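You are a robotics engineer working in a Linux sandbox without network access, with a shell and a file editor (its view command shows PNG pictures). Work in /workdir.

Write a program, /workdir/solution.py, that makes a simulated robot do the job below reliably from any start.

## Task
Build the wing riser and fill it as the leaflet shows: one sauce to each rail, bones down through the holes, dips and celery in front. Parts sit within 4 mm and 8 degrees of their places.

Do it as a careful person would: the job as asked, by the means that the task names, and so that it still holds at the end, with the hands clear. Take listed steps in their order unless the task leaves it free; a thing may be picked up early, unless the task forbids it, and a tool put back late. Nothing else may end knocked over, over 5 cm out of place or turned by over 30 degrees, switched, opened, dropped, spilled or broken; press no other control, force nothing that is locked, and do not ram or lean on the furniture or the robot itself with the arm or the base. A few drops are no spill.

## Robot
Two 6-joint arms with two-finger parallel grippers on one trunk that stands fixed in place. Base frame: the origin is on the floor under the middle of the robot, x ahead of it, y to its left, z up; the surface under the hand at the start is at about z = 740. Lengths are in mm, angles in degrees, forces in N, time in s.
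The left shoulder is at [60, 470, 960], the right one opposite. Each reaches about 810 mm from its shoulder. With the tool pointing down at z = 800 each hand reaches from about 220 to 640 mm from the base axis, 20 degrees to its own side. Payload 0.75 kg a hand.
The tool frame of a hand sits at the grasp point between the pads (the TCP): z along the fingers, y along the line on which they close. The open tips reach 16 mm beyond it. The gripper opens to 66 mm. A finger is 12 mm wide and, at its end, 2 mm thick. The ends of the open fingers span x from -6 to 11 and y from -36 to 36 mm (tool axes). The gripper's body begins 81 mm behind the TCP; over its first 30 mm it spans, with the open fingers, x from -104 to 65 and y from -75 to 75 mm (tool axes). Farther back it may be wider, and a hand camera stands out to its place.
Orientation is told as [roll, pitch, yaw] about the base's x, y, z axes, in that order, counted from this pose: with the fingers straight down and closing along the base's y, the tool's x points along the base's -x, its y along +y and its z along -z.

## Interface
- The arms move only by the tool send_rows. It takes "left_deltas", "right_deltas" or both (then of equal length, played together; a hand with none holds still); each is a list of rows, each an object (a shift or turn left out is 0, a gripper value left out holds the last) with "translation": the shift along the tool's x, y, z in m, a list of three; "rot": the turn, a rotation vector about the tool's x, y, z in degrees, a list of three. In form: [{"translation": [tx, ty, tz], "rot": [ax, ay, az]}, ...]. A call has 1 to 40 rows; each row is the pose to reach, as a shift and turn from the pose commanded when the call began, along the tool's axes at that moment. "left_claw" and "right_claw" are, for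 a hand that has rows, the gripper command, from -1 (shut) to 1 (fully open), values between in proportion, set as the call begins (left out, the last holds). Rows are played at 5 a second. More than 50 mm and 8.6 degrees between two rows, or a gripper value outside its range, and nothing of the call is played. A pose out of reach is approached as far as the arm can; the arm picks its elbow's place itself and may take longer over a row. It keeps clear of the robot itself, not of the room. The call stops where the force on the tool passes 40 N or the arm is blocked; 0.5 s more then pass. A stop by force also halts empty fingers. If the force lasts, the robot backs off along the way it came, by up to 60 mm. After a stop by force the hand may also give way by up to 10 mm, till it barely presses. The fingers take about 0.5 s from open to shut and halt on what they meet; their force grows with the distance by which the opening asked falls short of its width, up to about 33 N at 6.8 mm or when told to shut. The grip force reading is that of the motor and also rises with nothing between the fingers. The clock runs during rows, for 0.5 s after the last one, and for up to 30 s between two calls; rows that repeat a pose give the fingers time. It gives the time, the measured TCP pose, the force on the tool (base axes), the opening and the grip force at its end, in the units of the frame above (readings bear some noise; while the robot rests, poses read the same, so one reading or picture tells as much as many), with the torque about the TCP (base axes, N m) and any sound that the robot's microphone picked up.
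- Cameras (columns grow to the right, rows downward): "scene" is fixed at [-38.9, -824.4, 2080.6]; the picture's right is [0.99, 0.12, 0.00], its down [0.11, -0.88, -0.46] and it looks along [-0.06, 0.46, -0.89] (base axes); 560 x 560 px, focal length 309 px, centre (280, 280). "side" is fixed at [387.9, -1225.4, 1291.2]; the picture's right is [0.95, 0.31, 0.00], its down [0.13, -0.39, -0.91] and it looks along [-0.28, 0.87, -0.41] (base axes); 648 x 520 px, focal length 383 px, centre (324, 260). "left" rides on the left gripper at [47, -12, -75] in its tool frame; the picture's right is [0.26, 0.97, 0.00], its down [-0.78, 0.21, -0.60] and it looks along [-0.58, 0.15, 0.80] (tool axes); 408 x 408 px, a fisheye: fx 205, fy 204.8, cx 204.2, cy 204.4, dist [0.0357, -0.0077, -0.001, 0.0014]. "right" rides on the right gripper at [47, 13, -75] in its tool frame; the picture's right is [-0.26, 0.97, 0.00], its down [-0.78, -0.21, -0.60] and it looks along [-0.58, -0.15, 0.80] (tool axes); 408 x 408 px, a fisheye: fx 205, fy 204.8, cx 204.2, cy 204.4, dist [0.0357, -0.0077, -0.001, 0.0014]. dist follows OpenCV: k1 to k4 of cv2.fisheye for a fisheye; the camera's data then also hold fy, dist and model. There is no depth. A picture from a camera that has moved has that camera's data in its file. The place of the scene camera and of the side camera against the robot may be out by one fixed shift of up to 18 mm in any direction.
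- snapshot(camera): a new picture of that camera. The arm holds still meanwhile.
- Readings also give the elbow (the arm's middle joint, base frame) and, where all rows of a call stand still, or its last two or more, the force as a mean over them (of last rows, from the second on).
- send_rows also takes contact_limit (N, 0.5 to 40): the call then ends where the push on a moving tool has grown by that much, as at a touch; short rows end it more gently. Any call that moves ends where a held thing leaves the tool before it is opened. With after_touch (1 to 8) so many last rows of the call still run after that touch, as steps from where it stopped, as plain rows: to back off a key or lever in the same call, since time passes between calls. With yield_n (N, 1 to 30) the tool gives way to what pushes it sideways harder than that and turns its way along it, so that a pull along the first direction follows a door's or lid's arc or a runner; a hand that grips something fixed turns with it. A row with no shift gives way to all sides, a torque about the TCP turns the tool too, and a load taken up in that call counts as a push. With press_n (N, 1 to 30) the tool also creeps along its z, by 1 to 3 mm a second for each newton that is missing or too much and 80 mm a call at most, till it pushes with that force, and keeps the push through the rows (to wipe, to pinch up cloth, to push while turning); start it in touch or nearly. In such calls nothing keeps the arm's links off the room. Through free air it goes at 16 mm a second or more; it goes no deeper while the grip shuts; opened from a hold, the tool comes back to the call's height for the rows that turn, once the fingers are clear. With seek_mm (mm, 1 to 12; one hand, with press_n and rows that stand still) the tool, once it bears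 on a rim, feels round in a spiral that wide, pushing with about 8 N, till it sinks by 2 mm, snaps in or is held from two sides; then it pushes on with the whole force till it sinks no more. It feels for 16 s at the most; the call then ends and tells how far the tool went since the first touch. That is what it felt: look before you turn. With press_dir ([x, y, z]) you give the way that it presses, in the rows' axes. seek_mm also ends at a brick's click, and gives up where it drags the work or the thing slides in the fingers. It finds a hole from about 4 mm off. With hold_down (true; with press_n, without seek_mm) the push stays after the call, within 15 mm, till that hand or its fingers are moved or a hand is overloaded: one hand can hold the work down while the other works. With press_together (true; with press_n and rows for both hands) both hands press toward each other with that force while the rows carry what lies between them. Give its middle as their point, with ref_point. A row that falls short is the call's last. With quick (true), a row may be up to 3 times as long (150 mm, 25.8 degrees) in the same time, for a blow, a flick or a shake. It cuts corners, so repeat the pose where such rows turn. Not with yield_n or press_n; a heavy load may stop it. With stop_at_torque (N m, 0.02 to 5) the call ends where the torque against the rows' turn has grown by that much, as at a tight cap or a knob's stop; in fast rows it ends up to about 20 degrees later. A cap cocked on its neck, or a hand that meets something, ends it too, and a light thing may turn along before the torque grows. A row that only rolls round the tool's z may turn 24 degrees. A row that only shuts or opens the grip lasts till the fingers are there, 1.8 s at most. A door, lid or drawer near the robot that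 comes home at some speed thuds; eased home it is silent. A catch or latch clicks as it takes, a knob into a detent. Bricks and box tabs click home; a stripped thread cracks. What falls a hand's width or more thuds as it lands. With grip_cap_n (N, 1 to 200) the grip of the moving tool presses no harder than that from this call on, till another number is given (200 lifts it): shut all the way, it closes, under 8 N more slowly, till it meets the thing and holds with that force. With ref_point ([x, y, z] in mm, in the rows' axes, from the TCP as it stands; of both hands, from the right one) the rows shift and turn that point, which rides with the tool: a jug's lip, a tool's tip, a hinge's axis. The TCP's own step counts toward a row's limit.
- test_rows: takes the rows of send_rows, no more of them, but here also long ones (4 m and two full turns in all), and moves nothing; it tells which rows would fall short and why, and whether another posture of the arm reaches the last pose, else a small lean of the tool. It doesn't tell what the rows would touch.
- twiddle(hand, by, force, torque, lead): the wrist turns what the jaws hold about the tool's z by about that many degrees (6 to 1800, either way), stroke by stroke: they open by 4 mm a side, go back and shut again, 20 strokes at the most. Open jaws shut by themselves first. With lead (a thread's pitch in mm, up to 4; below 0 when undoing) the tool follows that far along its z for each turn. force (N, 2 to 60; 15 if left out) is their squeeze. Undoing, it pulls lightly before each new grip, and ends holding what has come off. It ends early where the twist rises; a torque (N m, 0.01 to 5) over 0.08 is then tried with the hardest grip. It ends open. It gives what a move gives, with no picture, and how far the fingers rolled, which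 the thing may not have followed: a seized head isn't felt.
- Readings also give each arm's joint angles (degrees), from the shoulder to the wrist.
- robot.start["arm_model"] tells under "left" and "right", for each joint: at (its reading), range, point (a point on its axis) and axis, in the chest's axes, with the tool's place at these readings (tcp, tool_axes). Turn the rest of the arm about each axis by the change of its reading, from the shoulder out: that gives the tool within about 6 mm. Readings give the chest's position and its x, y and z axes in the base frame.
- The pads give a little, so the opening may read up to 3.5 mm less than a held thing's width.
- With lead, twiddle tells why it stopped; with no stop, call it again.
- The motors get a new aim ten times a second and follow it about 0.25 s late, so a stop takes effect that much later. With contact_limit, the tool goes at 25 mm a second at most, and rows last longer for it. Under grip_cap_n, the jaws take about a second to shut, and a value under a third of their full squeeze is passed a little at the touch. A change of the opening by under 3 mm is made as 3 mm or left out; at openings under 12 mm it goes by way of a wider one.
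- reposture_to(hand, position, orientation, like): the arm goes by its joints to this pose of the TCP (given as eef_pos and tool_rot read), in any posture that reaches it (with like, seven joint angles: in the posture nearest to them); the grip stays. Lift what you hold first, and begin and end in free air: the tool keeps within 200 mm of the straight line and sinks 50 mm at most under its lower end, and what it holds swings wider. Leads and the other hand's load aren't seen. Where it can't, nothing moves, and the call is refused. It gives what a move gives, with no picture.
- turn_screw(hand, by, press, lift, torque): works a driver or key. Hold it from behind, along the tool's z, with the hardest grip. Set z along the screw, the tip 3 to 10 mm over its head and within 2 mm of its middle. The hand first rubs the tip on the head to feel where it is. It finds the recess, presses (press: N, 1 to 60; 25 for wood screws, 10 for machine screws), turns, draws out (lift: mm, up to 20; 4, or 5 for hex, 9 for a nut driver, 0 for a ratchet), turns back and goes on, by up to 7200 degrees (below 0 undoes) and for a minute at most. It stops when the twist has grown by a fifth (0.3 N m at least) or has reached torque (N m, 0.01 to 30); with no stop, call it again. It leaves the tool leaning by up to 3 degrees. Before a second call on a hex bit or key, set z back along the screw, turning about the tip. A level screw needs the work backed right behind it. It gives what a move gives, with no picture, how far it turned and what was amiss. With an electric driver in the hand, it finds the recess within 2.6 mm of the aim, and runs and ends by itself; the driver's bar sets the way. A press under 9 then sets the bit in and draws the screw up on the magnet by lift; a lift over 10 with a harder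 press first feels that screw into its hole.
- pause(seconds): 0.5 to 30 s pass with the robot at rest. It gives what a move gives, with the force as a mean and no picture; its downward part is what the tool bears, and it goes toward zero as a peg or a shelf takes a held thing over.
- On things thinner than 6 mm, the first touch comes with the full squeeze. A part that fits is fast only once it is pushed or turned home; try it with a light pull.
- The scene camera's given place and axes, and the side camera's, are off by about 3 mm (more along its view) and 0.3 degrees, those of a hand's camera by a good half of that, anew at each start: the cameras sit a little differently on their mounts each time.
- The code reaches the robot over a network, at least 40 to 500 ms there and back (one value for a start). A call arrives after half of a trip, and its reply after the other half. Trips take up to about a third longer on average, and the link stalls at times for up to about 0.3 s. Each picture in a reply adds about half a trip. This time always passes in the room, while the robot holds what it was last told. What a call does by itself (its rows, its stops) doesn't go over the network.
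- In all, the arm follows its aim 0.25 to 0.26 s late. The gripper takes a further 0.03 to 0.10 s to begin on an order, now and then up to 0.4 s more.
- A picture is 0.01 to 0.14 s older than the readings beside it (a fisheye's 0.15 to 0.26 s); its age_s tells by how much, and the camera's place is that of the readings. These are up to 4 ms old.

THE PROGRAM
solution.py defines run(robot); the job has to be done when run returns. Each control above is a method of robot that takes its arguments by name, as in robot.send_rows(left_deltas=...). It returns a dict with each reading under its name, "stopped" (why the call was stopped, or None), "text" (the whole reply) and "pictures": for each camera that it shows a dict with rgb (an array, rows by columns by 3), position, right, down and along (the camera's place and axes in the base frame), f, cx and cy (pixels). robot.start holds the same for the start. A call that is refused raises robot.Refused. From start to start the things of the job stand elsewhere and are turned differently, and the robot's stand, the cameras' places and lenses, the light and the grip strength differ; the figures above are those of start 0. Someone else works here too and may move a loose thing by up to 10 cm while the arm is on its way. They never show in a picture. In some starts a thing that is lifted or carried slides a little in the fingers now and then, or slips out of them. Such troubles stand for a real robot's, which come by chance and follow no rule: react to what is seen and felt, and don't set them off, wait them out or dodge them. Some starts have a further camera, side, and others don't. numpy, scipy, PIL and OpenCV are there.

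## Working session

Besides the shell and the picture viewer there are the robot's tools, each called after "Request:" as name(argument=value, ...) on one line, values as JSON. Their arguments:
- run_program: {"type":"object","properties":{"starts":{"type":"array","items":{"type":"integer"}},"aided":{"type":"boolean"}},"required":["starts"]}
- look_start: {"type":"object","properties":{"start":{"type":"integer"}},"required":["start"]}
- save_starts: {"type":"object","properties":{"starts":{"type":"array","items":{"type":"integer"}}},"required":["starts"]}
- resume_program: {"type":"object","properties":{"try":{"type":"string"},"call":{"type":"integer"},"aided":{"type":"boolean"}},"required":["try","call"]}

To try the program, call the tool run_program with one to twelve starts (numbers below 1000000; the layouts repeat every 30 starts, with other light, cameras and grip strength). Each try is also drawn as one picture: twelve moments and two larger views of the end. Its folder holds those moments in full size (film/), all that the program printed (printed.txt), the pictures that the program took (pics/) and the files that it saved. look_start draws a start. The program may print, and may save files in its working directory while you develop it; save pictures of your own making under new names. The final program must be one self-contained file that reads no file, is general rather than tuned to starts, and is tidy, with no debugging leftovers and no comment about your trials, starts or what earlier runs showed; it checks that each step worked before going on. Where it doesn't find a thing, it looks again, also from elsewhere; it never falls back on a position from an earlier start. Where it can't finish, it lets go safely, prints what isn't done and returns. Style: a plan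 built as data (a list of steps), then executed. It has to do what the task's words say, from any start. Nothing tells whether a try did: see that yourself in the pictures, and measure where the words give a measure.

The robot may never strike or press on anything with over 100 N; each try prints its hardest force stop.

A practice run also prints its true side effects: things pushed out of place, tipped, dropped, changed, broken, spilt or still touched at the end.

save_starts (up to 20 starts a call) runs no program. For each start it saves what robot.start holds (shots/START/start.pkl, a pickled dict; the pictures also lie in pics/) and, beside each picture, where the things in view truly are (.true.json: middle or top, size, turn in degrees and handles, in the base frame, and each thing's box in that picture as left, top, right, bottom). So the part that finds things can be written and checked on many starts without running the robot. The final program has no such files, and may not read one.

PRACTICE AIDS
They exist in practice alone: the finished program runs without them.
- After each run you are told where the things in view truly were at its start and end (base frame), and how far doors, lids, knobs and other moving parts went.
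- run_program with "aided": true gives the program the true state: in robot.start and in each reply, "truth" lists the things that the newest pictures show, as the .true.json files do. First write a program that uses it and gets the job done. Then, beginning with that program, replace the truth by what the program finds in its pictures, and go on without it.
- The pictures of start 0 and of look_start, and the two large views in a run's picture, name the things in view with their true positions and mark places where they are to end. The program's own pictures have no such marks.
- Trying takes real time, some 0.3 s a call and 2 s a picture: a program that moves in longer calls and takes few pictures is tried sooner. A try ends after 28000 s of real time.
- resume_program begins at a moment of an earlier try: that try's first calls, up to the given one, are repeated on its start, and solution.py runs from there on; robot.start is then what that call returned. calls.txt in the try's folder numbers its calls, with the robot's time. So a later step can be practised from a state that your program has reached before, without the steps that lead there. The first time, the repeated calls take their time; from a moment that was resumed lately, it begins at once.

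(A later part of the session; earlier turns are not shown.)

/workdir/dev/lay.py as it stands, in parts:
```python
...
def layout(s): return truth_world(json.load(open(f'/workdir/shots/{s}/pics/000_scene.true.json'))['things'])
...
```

```bash
cd /workdir; cat src/g_rig.py src/h_cell.py; cat dev/dbg.py dev/lay.py dev/t12.py dev/dv.py dev/load.py
```

```text
# ---------------------------------------------------------------- driving the arms

COMMAND_LOW = np.array([-174, -100, 15, -174, 4, -174.0])
COMMAND_HIGH = np.array([174, 69.5, 170, 174, 125, 174.0])
SERVO_SAG = np.array([1.2, 0.5, 0.55, 0.4])
SERVO_FRICTION = np.array([0.22, 0.75, 0.45, 0.2, 0.15, 0.3])
LEVERS = np.array([12, 12, 8, 3.5, 3.5, 1])


class Trouble(Exception):
    """A step has not worked out."""


def read_tool(reply, hand):
    turn = Rotation.from_euler("xyz", reply[hand + "_tool_rot"], degrees=True).as_matrix()
    return pose(reply[hand + "_eef_pos"], turn @ FINGERS_DOWN)


def read_camera(data):
    u, _, v = np.linalg.svd(np.c_[data["right"], data["down"], data["along"]])
    return pose(data["position"], u @ v)


def subdivide(hand, start, goals, pace):
    """Joint angles from the start through the goals, so that the tool goes `pace` mm a row at most."""
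    rows = [start]
    for goal in goals:
        for count in itertools.count(1):
            line = np.linspace(rows[-1], goal, count + 1)
            tools = [forward(hand, q)[0] for q in line]
            steps = np.array([twist_of(inverse(a) @ b) for a, b in zip(tools, tools[1:])])
            if (np.linalg.norm(steps[:, :3], axis=1).max() < 7.5 and np.linalg.norm(steps[:, 3:], axis=1).max() < pace
                    and np.abs(line[1] - line[0]).max() < 9):
                break
        rows += list(line[1:])
    return rows[1:]


class Rig:
    """Sends joint paths to the robot, making up for sag and friction, and feeds its readings to the filter."""

    def __init__(self, robot):
        self.robot, self.reply = robot, robot.start
        pictures = robot.start["pictures"]
        self.world = World({hand: inverse(read_tool(self.reply, hand)) @ read_camera(pictures[hand]) for hand in SIDE},
                           {hand: solve(hand, read_tool(self.reply, hand)) for hand in SIDE})
        self.greys = {hand: grey_point(pictures[hand]["rgb"]) for hand in SIDE}
        self.command, self.way = {}, {hand: np.zeros(6) for hand in SIDE}
        self.bias = {hand: np.zeros((2, 6)) for hand in SIDE}
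        for hand in SIDE:
            self.anchor(hand)

    def note(self, reply):
        self.reply = reply
        for hand in SIDE:
            q = solve(hand, read_tool(reply, hand))
            if np.isnan(q).any() or np.abs(q - np.delete(reply[hand + "_joint angles"], 2)).max() > 3:
                q = np.delete(reply[hand + "_joint angles"], 2)
            if np.abs(q - self.world.joints[hand]).max() > 0:
                self.world.moved(hand, q)
            self.world.widths[hand] = reply[hand + "_gripper_width"]

    def lag(self, hand, q, way):
        """How far the joints come to rest from their command after turning this way."""
        learnt = np.where(way > 0, self.bias[hand][1], self.bias[hand][0])
        return World.bending(hand, q) @ SERVO_SAG - way * SERVO_FRICTION + learnt

    def anchor(self, hand):
        """Give the arm a command that is known, and that leaves it where it is."""
        q = self.world.joints[hand]
        self.way[hand] = np.zeros(6)
        self.command[hand] = np.clip(q - self.lag(hand, q, self.way[hand]), COMMAND_LOW, COMMAND_HIGH)
        tool = forward(hand, self.command[hand])[0]
        turn = Rotation.from_matrix(tool[:3, :3] @ FINGERS_DOWN).as_euler("xyz", degrees=True)
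        try:
            self.note(self.robot.reposture_to(hand=hand, position=tool[:3, 3].tolist(), orientation=turn.tolist(),
                                              like=np.insert(self.command[hand], 2, 0).tolist()))
        except self.robot.Refused:
            pass

    def send(self, hand, commands, **options):
        for first in range(0, len(commands), 40):
            rows = commands[first:first + 40]
            back = inverse(forward(hand, self.command[hand])[0])
            twists = [twist_of(back @ forward(hand, q)[0]) for q in rows]
            deltas = [{"translation": (t[3:] / 1000).tolist(), "rot": t[:3].tolist()} for t in twists]
            self.note(self.robot.send_rows(**{hand + "_deltas": deltas}, **options))
            self.command[hand] = rows[-1]
            if self.reply["stopped"]:
                why = self.reply["stopped"]
                self.anchor(hand)
                raise Trouble(f"the {hand} arm was stopped: {why}")

    def follow(self, hand, goals, pace=40.0, free=True):
        """Go through these joint readings; moves through free air also teach the lag."""
        start = last = self.world.joints[hand]
        way, lag, commands = self.way[hand], start - self.command[hand], []
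        for goal in goals:
            turning = np.abs(goal - last) * LEVERS > 0.25
            new_way = np.where(turning, np.sign(goal - last), way)
            usual = self.lag(hand, goal, new_way)
            onward = (new_way == way) & (np.abs(goal - last) < 1)
            lag = np.where(turning, np.where(onward, (lag + usual) / 2, usual), lag)
            if np.abs(new_way - way).max() > 0 and np.abs(goal - last) @ LEVERS > 25:
                commands.append(last + (goal - last) * 0.02 - self.lag(hand, last, new_way))
            commands.append(goal - lag)
            way, last = new_way, goal
        rows = subdivide(hand, self.command[hand], np.clip(commands, COMMAND_LOW, COMMAND_HIGH), pace)
        self.send(hand, rows + rows[-1:])
        self.way[hand], q = way, self.world.joints[hand]
        if free:
            miss = (q - self.command[hand] - self.lag(hand, q, way)) * (np.abs(last - start) > 0.15)
            self.bias[hand][(way > 0).astype(int), np.arange(6)] += 0.25 * np.clip(miss, -1, 1)

    def set_fingers(self, hand, opening, squeeze=200):
        claw = float(np.clip(2 * opening / OPEN - 1, -1, 1))
        self.send(hand, [self.command[hand]] * 2, **{hand + "_claw": claw}, grip_cap_n=squeeze)
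        for _ in range(4):
            before = self.world.widths[hand]
            if abs(before - opening) < 1.5 and opening > 0:
                break
            self.send(hand, [self.command[hand]] * 2)
            if abs(self.world.widths[hand] - before) < 0.4:
                break

    def picture(self, hand):
        data = self.robot.snapshot(camera=hand)["pictures"][hand]
        return Picture(data, self.greys[hand], self.world.mount(hand), self.world.widths[hand])


# ---------------------------------------------------------------- moving and looking

class Cell(Rig):
    """Moves the hands clear of everything, and looks at things."""

    def __init__(self, robot):
        super().__init__(robot)
        self.back = 700.0

    def scene(self, hand, without=()):
        return Scene(self.world.bodies(hand, [self.world.held(hand), *without]), self.back)

    def things_scene(self, without=()):
        return Scene([(t.shape, self.world.where(t)) for t in self.world.things if t not in without], self.back)

    def readings_for(self, hand, tool):
        q = self.world.readings_for(hand, tool)
        if np.isnan(q).any():
            raise Trouble(f"the {hand} hand can't reach {np.round(tool[:3, 3])}")
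        return q

    def travel(self, hand, goal):
        """Go to a tool pose or to joint readings by a route that is clear."""
        goal = self.readings_for(hand, goal) if goal.ndim == 2 else goal
        route = find_route(self.world, hand, goal, self.scene(hand))
        if route is None:
            raise Trouble(f"no clear way for the {hand} hand")
        self.follow(hand, route, pace=28 if self.world.held(hand) else 42)

    def rest(self, hand):
        if np.abs(self.world.joints[hand] - REST).max() > 6:
            self.travel(hand, REST)

    def glide(self, hand, *tools, pace=16.0, free=True):
        """Go in straight lines through these tool poses."""
        line = [self.world.tool(hand)]
        for tool in tools:
            start, count = line[-1], int(np.linalg.norm(tool[:3, 3] - line[-1][:3, 3]) / 16) + 1
            line += [blend(start, tool, (k + 1) / count) for k in range(count)]
        self.follow(hand, [self.readings_for(hand, tool) for tool in line[1:]], pace, free)

    def settle(self, hand, tool, within, tries=4, up_and_down=2.0):
        """Correct the hand till it is near enough to the pose."""
        for _ in range(tries):
            now = self.world.tool(hand)
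            off = now[:3, 3] - tool[:3, 3]
            if np.hypot(*off[:2]) < within and abs(off[2]) < up_and_down and np.abs(twist_of(inverse(tool) @ now)[:3]).max() < 0.4 + within / 2:
                return
            self.glide(hand, tool, pace=24)

    def look(self, hand, *wanted):
        """Take a picture and match what is near the camera; gives those of the wanted things that fit."""
        world, picture = self.world, self.picture(hand)
        back = inverse(world.camera(hand))
        ranges = {thing: apply(back @ world.where(thing), thing.shape.middle) for thing in world.things}
        near = [thing for thing, at in ranges.items() if thing not in wanted and at[2] > 0
                and np.linalg.norm(at) < 200 + 1.5 * thing.shape.radius]
        near.sort(key=lambda thing: np.linalg.norm(ranges[thing]) / thing.shape.radius)
        seen = [thing for thing in near[:1] + list(wanted) + near[1:6] if world.observe(hand, picture, thing)[1]]
        return [thing for thing in wanted if thing in seen]

    def viewpoints(self, hand, target, distance=190.0, along=None):
        """Tool poses from which the hand's camera has the target in view, the best first."""
        world, poses = self.world, []
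        to_tool = inverse(world.mount(hand))
        spot = unit(apply(to_tool, [10, 0, 120]))
        aim = frame(spot, Y)
        for azimuth, slope, roll in itertools.product(range(0, 360, 20), (10, 25, 40, 55, 68), range(0, 360, 30)):
            way = -(heading(azimuth) * np.sin(slope * RAD) + Z * np.cos(slope * RAD))
            poses.append(frame(way, heading(azimuth + 90), target - distance * way) @ pose(turn=Z * roll) @ inverse(aim) @ to_tool)
        poses = np.array(poses)
        ways = unit(target - (poses @ world.mount(hand))[:, :3, 3])
        costs = strain(world, hand, poses) + (0 if along is None else 3 * (1 - ways @ unit(along)))
        costs += np.nan_to_num(np.abs(solve(hand, poses) - world.joints[hand]).max(1)) / 150
        scene, points = self.scene(hand), hand_points(world.widths[hand])
        for k in np.argsort(costs)[:200]:
            if np.isfinite(costs[k]) and scene.clearance(apply(poses[k], points), 35) >= 35:
                yield poses[k]


import pickle,time,sys
np.set_printoptions(precision=1,suppress=True,linewidth=170)
class Proxy:
    def __init__(s,r): s.r=r; s.calls=0; s.truth={}; s.Refused=r.Refused; s.start=r.start; s.pics=0
    def __getattr__(s,n):
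        f=getattr(s.r,n)
        def g(**k):
            s.calls+=1; out=f(**k)
            if 'truth' in out: s.truth=out['truth']
            if n=='snapshot': s.pics+=1
            if out.get('stopped'): print('  STOP',s.calls,out['stopped'])
            return out
        return g
DUMP=[]
_observe=World.observe
def observe(self,hand,picture,thing,*a,**k):
    before=inverse(self.camera(hand))@self.where(thing)
    m,ok=_observe(self,hand,picture,thing,*a,**k)
    if not DUMP or DUMP[-1]['id'] is not picture:
        if DUMP: DUMP[-1]['id']=None
        DUMP.append(dict(id=picture,hand=hand,jpg=cv2.imencode('.png',picture.rgb)[1],width=self.widths[hand],mount=self.mount(hand),res=[],call=ROBOT.calls,grey=GREYS.get(hand),lens=(picture.focal,picture.centre,picture.dist)))
    d=DUMP[-1]; d['res'].append((self.things.index(thing),str(thing),ok,m.seen,m.edges,m.inside,m.misfit,m.twist,before))
    d['things']=[(t.kind,t.colour,inverse(self.camera(hand))@self.where(t)) for t in self.things]; d['camera']=self.camera(hand)
    d['other']=(self.widths[OTHER[hand]],inverse(self.camera(hand))@self.tool(OTHER[hand]))
    return m,ok
World.observe=observe
GREYS={}
def dump():
    for d in DUMP: d['id']=None
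    pickle.dump(DUMP,open('dump.pkl','wb'))
COL={'lemon':'yellow','barbecue':'brown','buffalo':'red'}
def tlist(t): return t['things'] if isinstance(t,dict) else t
def from_truth(W,T):
    def add(kind,shape,P,colour=None,sp=(.1,.1,.7,1,1,.3)):
        t=W.add(kind,shape,colour); W.put(t,None,P,spread_of(*sp)); return t
    for t in T:
        n=t['name']; c=np.array(t['centre']); R=rot(Z*(t['yaw']+90))
        if 'board' in n: add('board',board_shape(),pose([*c[:2],760],R),sp=(.03,.03,.7,1,1,.1))
        elif 'pan' in n: add('pan',pan_shape(),pose([*c[:2],744],R))
        elif 'side' in n: add('side',side_shape(),pose([*c[:2],744],R))
        elif 'rail' in n: add('rail',rail_shape(),pose([*c[:2],752],R))
        else: col=COL[n.split()[0]]; add('lollipop',lollipop_shape(col),pose(c,R@rot(Y*85))@pose(Z*23),col,(1.5,1,.1,.7,1,1))
    Lp=[t for t in T if 'lolli' in t['name']]; F=pose([*np.mean([t['centre'][:2] for t in Lp],0),744],Z*(np.mean([t['yaw'] for t in Lp])+90))
    for x,col in ((-120,'red'),(-50,'pale'),(20,'green')): add('cup',cup_shape(col),F@pose((x,-135,0)),col,(.1,.1,.1,3,3,.7))
    for y in (-117,-157): add('celery',celery_shape(),F@pose((106,y,0)),None,(2,.1,2,3,3,.7))
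def vs_truth(W,thing):
    T=[t for t in tlist(ROBOT.truth) if {'lollipop':'lolli'}.get(thing.kind,thing.kind) in t['name']]
    if not T: return ''
    P=W.where(thing); c=apply(P,{'side':(0,0,58.5),'rail':(0,0,5),'pan':(0,0,8),'lollipop':(0,0,-22.8),'board':(0,0,-8)}.get(thing.kind,(0,0,0)))
    t=min(T,key=lambda t:np.linalg.norm(t['centre']-c))
    return 'est-true %s tilt %.1f/%s yaw %.1f/%s'%(c-t['centre'],angle(P[:3,2],Z),t['tilt'],bearing(P[:3,0])-90,t['yaw'])
from load import *
import json
COL={'lemon':'yellow','barbecue':'brown','buffalo':'red'}
def truth_world(T,W=None):
    W=W or World({h:np.eye(4) for h in SIDE},{h:np.array([0,0,90,0,70,0.]) for h in SIDE})
    def add(kind,shape,P,colour=None):
        t=W.add(kind,shape,colour); W.put(t,None,P,spread_of(.3,.3,1,1.5,1.5,.5)); return t
    for t in T:
        n=t['name']; c=np.array(t['centre']); R=rot(Z*(t['yaw']+90))
        if 'board' in n: add('board',board_shape(),pose([*c[:2],760],R))
        elif 'pan' in n: add('pan',pan_shape(),pose([*c[:2],744],R))
        elif 'side' in n: add('side',side_shape(),pose([*c[:2],744],R))
        elif 'rail' in n: add('rail',rail_shape(),pose([*c[:2],752],R))
        else: col=COL[n.split()[0]]; add('lollipop',lollipop_shape(col),pose(c,R@rot(Y*85))@pose(Z*23),col)
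    Lp=[t for t in T if 'lolli' in t['name']]; F=pose([*np.mean([t['centre'][:2] for t in Lp],0),744],Z*(np.mean([t['yaw'] for t in Lp])+90))
    for x,col in ((-120,'red'),(-50,'pale'),(20,'green')): add('cup',cup_shape(col),F@pose((x,-135,0)),col)
    for y in (-117,-157): add('celery',celery_shape(),F@pose((106,y,0)))
    return W
def layout(s): return truth_world(json.load(open(f'/workdir/shots/{s}/pics/000_scene.true.json'))['things'])
def goals():
    G=[('pan',None,pose((RISER_X,0,0)))]
    G+=[('side',None,pose((RISER_X,y,-GROOVE_DEPTH))) for y in (-GROOVE_Y,GROOVE_Y)]
    G+=[('rail',None,pose((RISER_X+(k-1)*STEP_RUN,0,STEP_TOPS[k]-GROOVE_DEPTH))) for k in (0,1,2)]
    G+=[('lollipop',c,pose((RISER_X+(k-1)*STEP_RUN,y*HOLE_PITCH,STEP_TOPS[k]-GROOVE_DEPTH+10+MEAT_SEAT))) for k,c in ((2,'yellow'),(1,'brown'),(0,'red')) for y in (0,1,-1)]
    G+=[('cup',c,pose((FRONT_X,y*POCKET_PITCH,-POCKET_DEPTH))) for y,c in ((1,'pale'),(0,'red'),(-1,'green'))]
    G+=[('celery',None,pose((FRONT_X,y*CELERY_Y,-POCKET_DEPTH))) for y in (1,-1)]
    return G
from lay import *
import time
def holes(B,k):
    H=[pose((RISER_X+(k-1)*STEP_RUN,y*HOLE_PITCH,STEP_TOPS[k]-GROOVE_DEPTH+10+MEAT_SEAT)) for y in (0,1,-1)]
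    return sorted(H,key=lambda p:-min(np.linalg.norm((B@p)[:3,3]-shoulder(h)) for h in SIDE))
for s in map(int,sys.argv[1:]):
    W=layout(s); B=W.things[0]; back=max(t.local[0,3] for t in W.things if t.kind=='rail')+70
    t0=time.time(); line=[]; GG=goals(); dr=lambda p:np.linalg.norm(p[:3,3]-shoulder('right'))
    for j,k in enumerate((2,1,0)): GG[6+3*j:9+3*j]=[(GG[6+3*j][0],GG[6+3*j][1],p) for p in holes(B.local,k)]
    for i,(kind,col,G) in enumerate(GG):
        K=KINDS[kind]; res=[]; C=[t for t in W.things if t.kind==kind and t.colour==col and not t.placed]
        if kind=='lollipop': rank=sum(dr(B.local@g)<dr(B.local@G) for k_,c_,g in GG[i:] if k_==kind and c_==col); C=[sorted(C,key=lambda t:dr(t.local))[rank]]
        if kind=='rail': C=[min(C,key=lambda t:t.local[0,3])]; C[0].local[0,3]=min(C[0].local[0,3],590)
        for t in C:
            sc=Scene([(u.shape,u.local) for u in W.things if u is not t],back)
            P={h:Site(W,h,t,t.local,K.lift,sc) for h in SIDE}; Q={h:Site(W,h,t,shifted(B.local@G,Z*K.drop),K.entry-K.drop,sc) for h in SIDE}
            for h in SIDE:
                c,g=choose_grip(P[h],Q[h]); res.append((c,h[0].upper(),t))
            if min(r[0] for r in res)>2:
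              for h in SIDE: res.append((2+choose_handover(W,t,P[h],Q[OTHER[h]],sc)[0],h[0]+OTHER[h][0],t))
        c,h,t=min(res,key=lambda r:r[0]); t.placed=True; t.local=B.local@G
        line.append('%s%s'%(h,'%.0f'%(c-2*(len(h)-1)) if c<99 else 'XX'))
    print('%2d'%s,' '.join('%-3s'%l+(' |' if i in(0,2,5,8,11,14,17) else '') for i,l in enumerate(line)),'%.0fs'%(time.time()-t0),flush=True)
# dv.py RUN idx... : overlays from dump.pkl ; no idx: list
from load import *
import functools
@functools.lru_cache(None)
def shp(k,c): return board_shape() if k=='board' else KINDS[k].shape(*([c] if c else []))
def pic_of(d):
    f,c,dist=d['lens']; return Picture(dict(rgb=cv2.imdecode(d['jpg'],1),f=f[0],fy=f[1],cx=c[0],cy=c[1],dist=dist),d['grey'],d['mount'],d['width'])
def getrun(r): return pickle.load(open(sorted(glob.glob(f'/workdir/runs/{r}*/dump.pkl'))[-1],'rb'))
def line(i,d): return '%d c%d %s '%(i,d['call'],d['hand'][0])+' '.join('%s%s(%d %.2f %.2f %.0f)'%('' if r[2] else '!',r[1].replace(' lollipop','L').replace(' ',''),*r[3:7]) for r in d['res'])
if __name__=='__main__':
    D=getrun(sys.argv[1]); a=sys.argv[2:]
    if a and ':' in a[0]:
        lo,hi=a[0].split(':')
        for i in range(len(D))[int(lo or 0):int(hi or 9999)]: print(line(i,D[i]))
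    else:
        ims=[]; s=1.25 if len(a)>2 else 2
        for i in map(int,a):
            d=D[i]; print(line(i,d)); p=pic_of(d); im=overlay(p,[(shp(k,c),M) for k,c,M in d['things']],s)[::-1,::-1].copy(); cv2.putText(im,str(i),(3,14),0,.5,(255,255,0),1); ims.append(im)
        save(tile(ims,min(3,len(ims))))
import glob,os,pickle,sys
_src=''.join(open(f).read() for f in sorted(glob.glob('/workdir/src/[a-z]_*.py')))
open('/tmp/_all.py','w').write(_src)
exec(compile(_src,'/tmp/_all.py','exec'))
np.set_printoptions(precision=2,suppress=True,linewidth=170)
def save(im,f='/tmp/v.png'): cv2.imwrite(f,np.ascontiguousarray(im[...,::-1]))
def tile(ims,c):
    ims=list(ims)+[ims[0]*0]*(-len(ims)%c); return np.vstack([np.hstack(ims[i:i+c]) for i in range(0,len(ims),c)])
def read_tool(r,h): return pose(r[h+'_eef_pos'],Rotation.from_euler('xyz',r[h+'_tool_rot'],degrees=True).as_matrix()@FINGERS_DOWN)
def read_q(r,h): return solve(h,read_tool(r,h))
def cam_pose(p):
    U,_,V=np.linalg.svd(np.c_[p['right'],p['down'],p['along']]); return pose(p['position'],U@V)
def things(r):
    t=r['truth']; return t['things'] if isinstance(t,dict) else t
def overlay(pic,bodies,s=2,color=(0,255,0),im=None):
    if im is None:
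        im=cv2.resize(pic.rgb,None,fx=s,fy=s,interpolation=cv2.INTER_CUBIC)
        c,_=cv2.findContours(cv2.resize(pic.clear,None,fx=s,fy=s).astype(np.uint8),cv2.RETR_LIST,cv2.CHAIN_APPROX_NONE); cv2.drawContours(im,c,-1,(0,120,255),1)
    for i,(sh,M) in enumerate(bodies):
        o=Outline(pic,sh,M,bodies[:i]+bodies[i+1:],np.eye(6)*.01)
        if o.count>=6:
            for u in o.pixels: cv2.circle(im,tuple(np.round(((u+.5)*s-.5)*16).astype(int).tolist()),10 if s>1.5 else 4,color,-1,cv2.LINE_AA,4)
    return im
def new_world(st):
    return World({h:inverse(read_tool(st,h))@cam_pose(st['pictures'][h]) for h in SIDE},{h:read_q(st,h) for h in SIDE})
def greys(st): return {h:grey_point(st['pictures'][h]['rgb']) for h in SIDE}
```

View /workdir/start0/pics/000_scene.png

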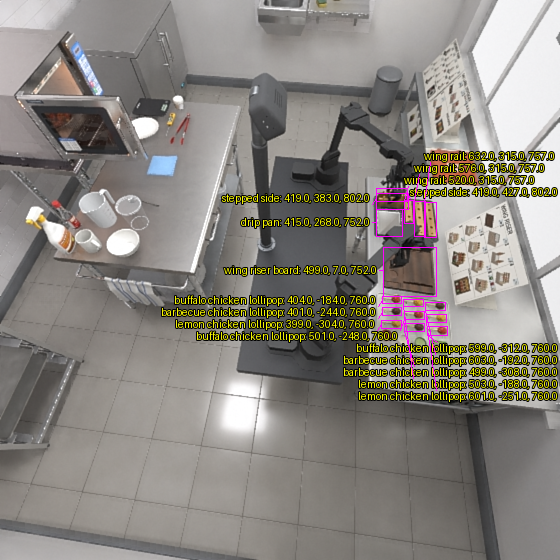

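```bash
cd /workdir; ls runs/008_start10 runs/008_start10/pics | head -60; cat shots/0/pics/000_scene.true.json | python3 -c "
import json,sys
d=json.load(sys.stdin)
print(d.keys())
for t in d['things']: print({k:v for k,v in t.items() if k!='box'})
"; cat dev/ex6.py | head -40
```

```text
runs/008_start10:
calls.txt
film
film.png
log.pkl
pics
printed.txt
solution.py

runs/008_start10/pics:
000_left.json
000_left.png
000_right.json
000_right.png
000_scene.json
000_scene.png
000_side.json
000_side.png
005_left.json
005_left.png
009_right.json
009_right.png
012_right.json
012_right.png
016_right.json
016_right.png
019_right.json
019_right.png
022_right.json
022_right.png
024_right.json
024_right.png
027_right.json
027_right.png
030_right.json
030_right.png
033_right.json
033_right.png
036_right.json
036_right.png
039_right.json
039_right.png
042_right.json
042_right.png
044_right.json
044_right.png
047_right.json
047_right.png
050_right.json
050_right.png
052_right.json
052_right.png
055_right.json
055_right.png
057_right.json
057_right.png
060_right.json
060_right.png
064_right.json
064_right.png
dict_keys(['time_s', 'things'])
{'name': 'wing riser board', 'centre': [499.0, 7.0, 752.0], 'size': [270.0, 240.0, 24.0], 'yaw': -93.0, 'tilt': 0, 'foot_top_z': [740.0, 764.0]}
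{'name': 'drip pan', 'centre': [415.0, 268.0, 752.0], 'size': [170.0, 130.0, 16.0], 'yaw': -90.0, 'tilt': 0, 'foot_top_z': [744.0, 760.0]}
{'name': 'stepped side', 'centre': [419.0, 427.0, 802.0], 'size': [9.0, 138.0, 117.0], 'yaw': -90.0, 'tilt': 0, 'foot_top_z': [744.0, 861.0]}
{'name': 'stepped side', 'centre': [419.0, 383.0, 802.0], 'size': [9.0, 138.0, 117.0], 'yaw': -90.0, 'tilt': 0, 'foot_top_z': [744.0, 861.0]}
{'name': 'wing rail', 'centre': [520.0, 315.0, 757.0], 'size': [226.0, 36.0, 10.0], 'yaw': -90.0, 'tilt': 0, 'foot_top_z': [752.0, 762.0]}
{'name': 'buffalo chicken lollipop', 'centre': [501.0, -248.0, 760.0], 'size': [35.0, 35.0, 83.0], 'yaw': -92.0, 'tilt': 85, 'foot_top_z': [738.0, 781.0]}
{'name': 'buffalo chicken lollipop', 'centre': [599.0, -312.0, 760.0], 'size': [35.0, 35.0, 83.0], 'yaw': -92.0, 'tilt': 85, 'foot_top_z': [738.0, 781.0]}
{'name': 'buffalo chicken lollipop', 'centre': [404.0, -184.0, 760.0], 'size': [35.0, 35.0, 83.0], 'yaw': -92.0, 'tilt': 85, 'foot_top_z': [738.0, 781.0]}
{'name': 'wing rail', 'centre': [576.0, 315.0, 757.0], 'size': [226.0, 36.0, 10.0], 'yaw': -90.0, 'tilt': 0, 'foot_top_z': [752.0, 762.0]}
{'name': 'barbecue chicken lollipop', 'centre': [603.0, -192.0, 760.0], 'size': [35.0, 35.0, 83.0], 'yaw': -92.0, 'tilt': 85, 'foot_top_z': [738.0, 781.0]}
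{'name': 'barbecue chicken lollipop', 'centre': [401.0, -244.0, 760.0], 'size': [35.0, 35.0, 83.0], 'yaw': -92.0, 'tilt': 85, 'foot_top_z': [739.0, 781.0]}
{'name': 'barbecue chicken lollipop', 'centre': [499.0, -308.0, 760.0], 'size': [35.0, 35.0, 83.0], 'yaw': -92.0, 'tilt': 85, 'foot_top_z': [739.0, 781.0]}
{'name': 'wing rail', 'centre': [632.0, 315.0, 757.0], 'size': [226.0, 36.0, 10.0], 'yaw': -90.0, 'tilt': 0, 'foot_top_z': [752.0, 762.0]}
{'name': 'lemon chicken lollipop', 'centre': [399.0, -304.0, 760.0], 'size': [35.0, 35.0, 83.0], 'yaw': -92.0, 'tilt': 85, 'foot_top_z': [739.0, 781.0]}
{'name': 'lemon chicken lollipop', 'centre': [503.0, -188.0, 760.0], 'size': [35.0, 35.0, 83.0], 'yaw': -92.0, 'tilt': 85, 'foot_top_z': [739.0, 781.0]}
{'name': 'lemon chicken lollipop', 'centre': [601.0, -251.0, 760.0], 'size': [35.0, 35.0, 83.0], 'yaw': -92.0, 'tilt': 85, 'foot_top_z': [739.0, 781.0]}
import pickle
def run(robot):
    rig=Rig(robot); W=rig.world; rng=np.random.default_rng(1); LOG=[]
    home=np.array([0,0,90,0,70,0.])
    for h in SIDE: rig.follow(h,[home])
    for h in SIDE:
        n=0
        while n<9:
            p=np.array([rng.uniform(420,600),-SIDE[h]*rng.uniform(-60,200),rng.uniform(870,900)])
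            z=rot(np.cross(-Z,unit((p-shoulder(h))*[1,1,0]))*rng.uniform(10,55))@-Z
            T=frame(z,rot(Z*rng.uniform(-60,60))@Y,p)
            if not strain(W,h,T)<1: continue
            n+=1; out=[]
            for name,goal,reps in (('far',shifted(T,Z*25),2),('hover',T,5),('down',shifted(T,-Z*6),1),('down',shifted(T,-Z*12),1),('down',shifted(T,-Z*18),1)):
                for k in range(reps):
                    c0,q0,w0=rig.command[h].copy(),W.joints[h].copy(),rig.way[h].copy()
                    g=W.readings_for(h,goal); rig.follow(h,[g],pace=40 if name=='far' else 25)
                    e=W.tool(h)[:3,3]-goal[:3,3]; out.append(e); LOG.append((h,name,k,c0,q0,w0,g,rig.command[h].copy(),W.joints[h].copy(),e,rig.reply[h+'_ft_force']))
        rig.follow(h,[home])
    print(rig.bias)
    pickle.dump(LOG,open('log.pkl','wb'))
```

```bash
cd /workdir/dev; python3 -c "
from lay import *
for s in (4,15,16):
  W=layout(s); print(s,[(str(t)[:6],*np.round(t.local[:2,3]).astype(int).tolist()) for t in W.things if t.kind!='lollipop'])
im=[cv2.imread(f'/workdir/shots/4/pics/000_{c}.png') for c in ('scene','left','right')]
a=cv2.resize(im[0][140:400,330:560],None,fx=408/260*1.0,fy=408/260*1.0,interpolation=cv2.INTER_CUBIC)
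cv2.imwrite('/tmp/v.png',np.hstack([a[:408],im[1][::-1,::-1],im[2][::-1,::-1]]))
"
```

```text
4 [('board', 502, 3), ('pan', 415, 268), ('side', 419, 427), ('side', 419, 383), ('rail', 520, 315), ('rail', 576, 315), ('rail', 632, 315), ('red cu', 386, -384), ('pale c', 456, -384), ('green ', 526, -384), ('celery', 612, -366), ('celery', 612, -406)]
15 [('board', 522, 117), ('pan', 472, 367), ('side', 474, 526), ('side', 475, 482), ('rail', 577, 415), ('rail', 632, 416), ('rail', 688, 416), ('red cu', 439, -278), ('pale c', 509, -277), ('green ', 579, -276), ('celery', 665, -256), ('celery', 666, -296)]
16 [('board', 532, 116), ('pan', 468, 370), ('side', 475, 529), ('side', 474, 485), ('rail', 574, 415), ('rail', 630, 414), ('rail', 686, 414), ('red cu', 421, -275), ('pale c', 491, -280), ('green ', 561, -285), ('celery', 648, -273), ('celery', 645, -313)]
```

View /tmp/v.png

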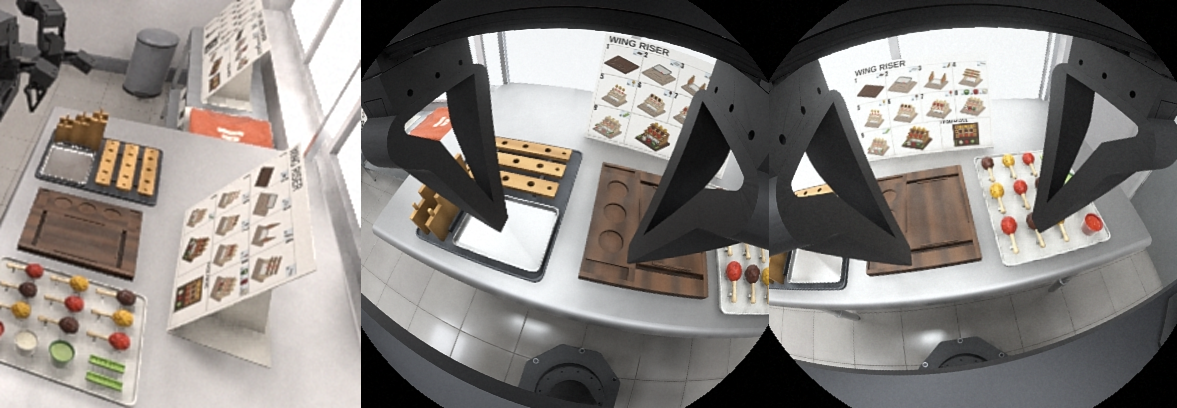

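```bash
cd /workdir/runs/008_start10/pics; python3 -c "
import cv2,numpy as np
ims=[cv2.resize(cv2.imread(f'{n}_right.png')[::-1,::-1],None,fx=1.3,fy=1.3,interpolation=cv2.INTER_CUBIC) for n in ('009','019','036')]
cv2.imwrite('/tmp/v.png',np.hstack(ims))
"
```

```text
(no output)
```

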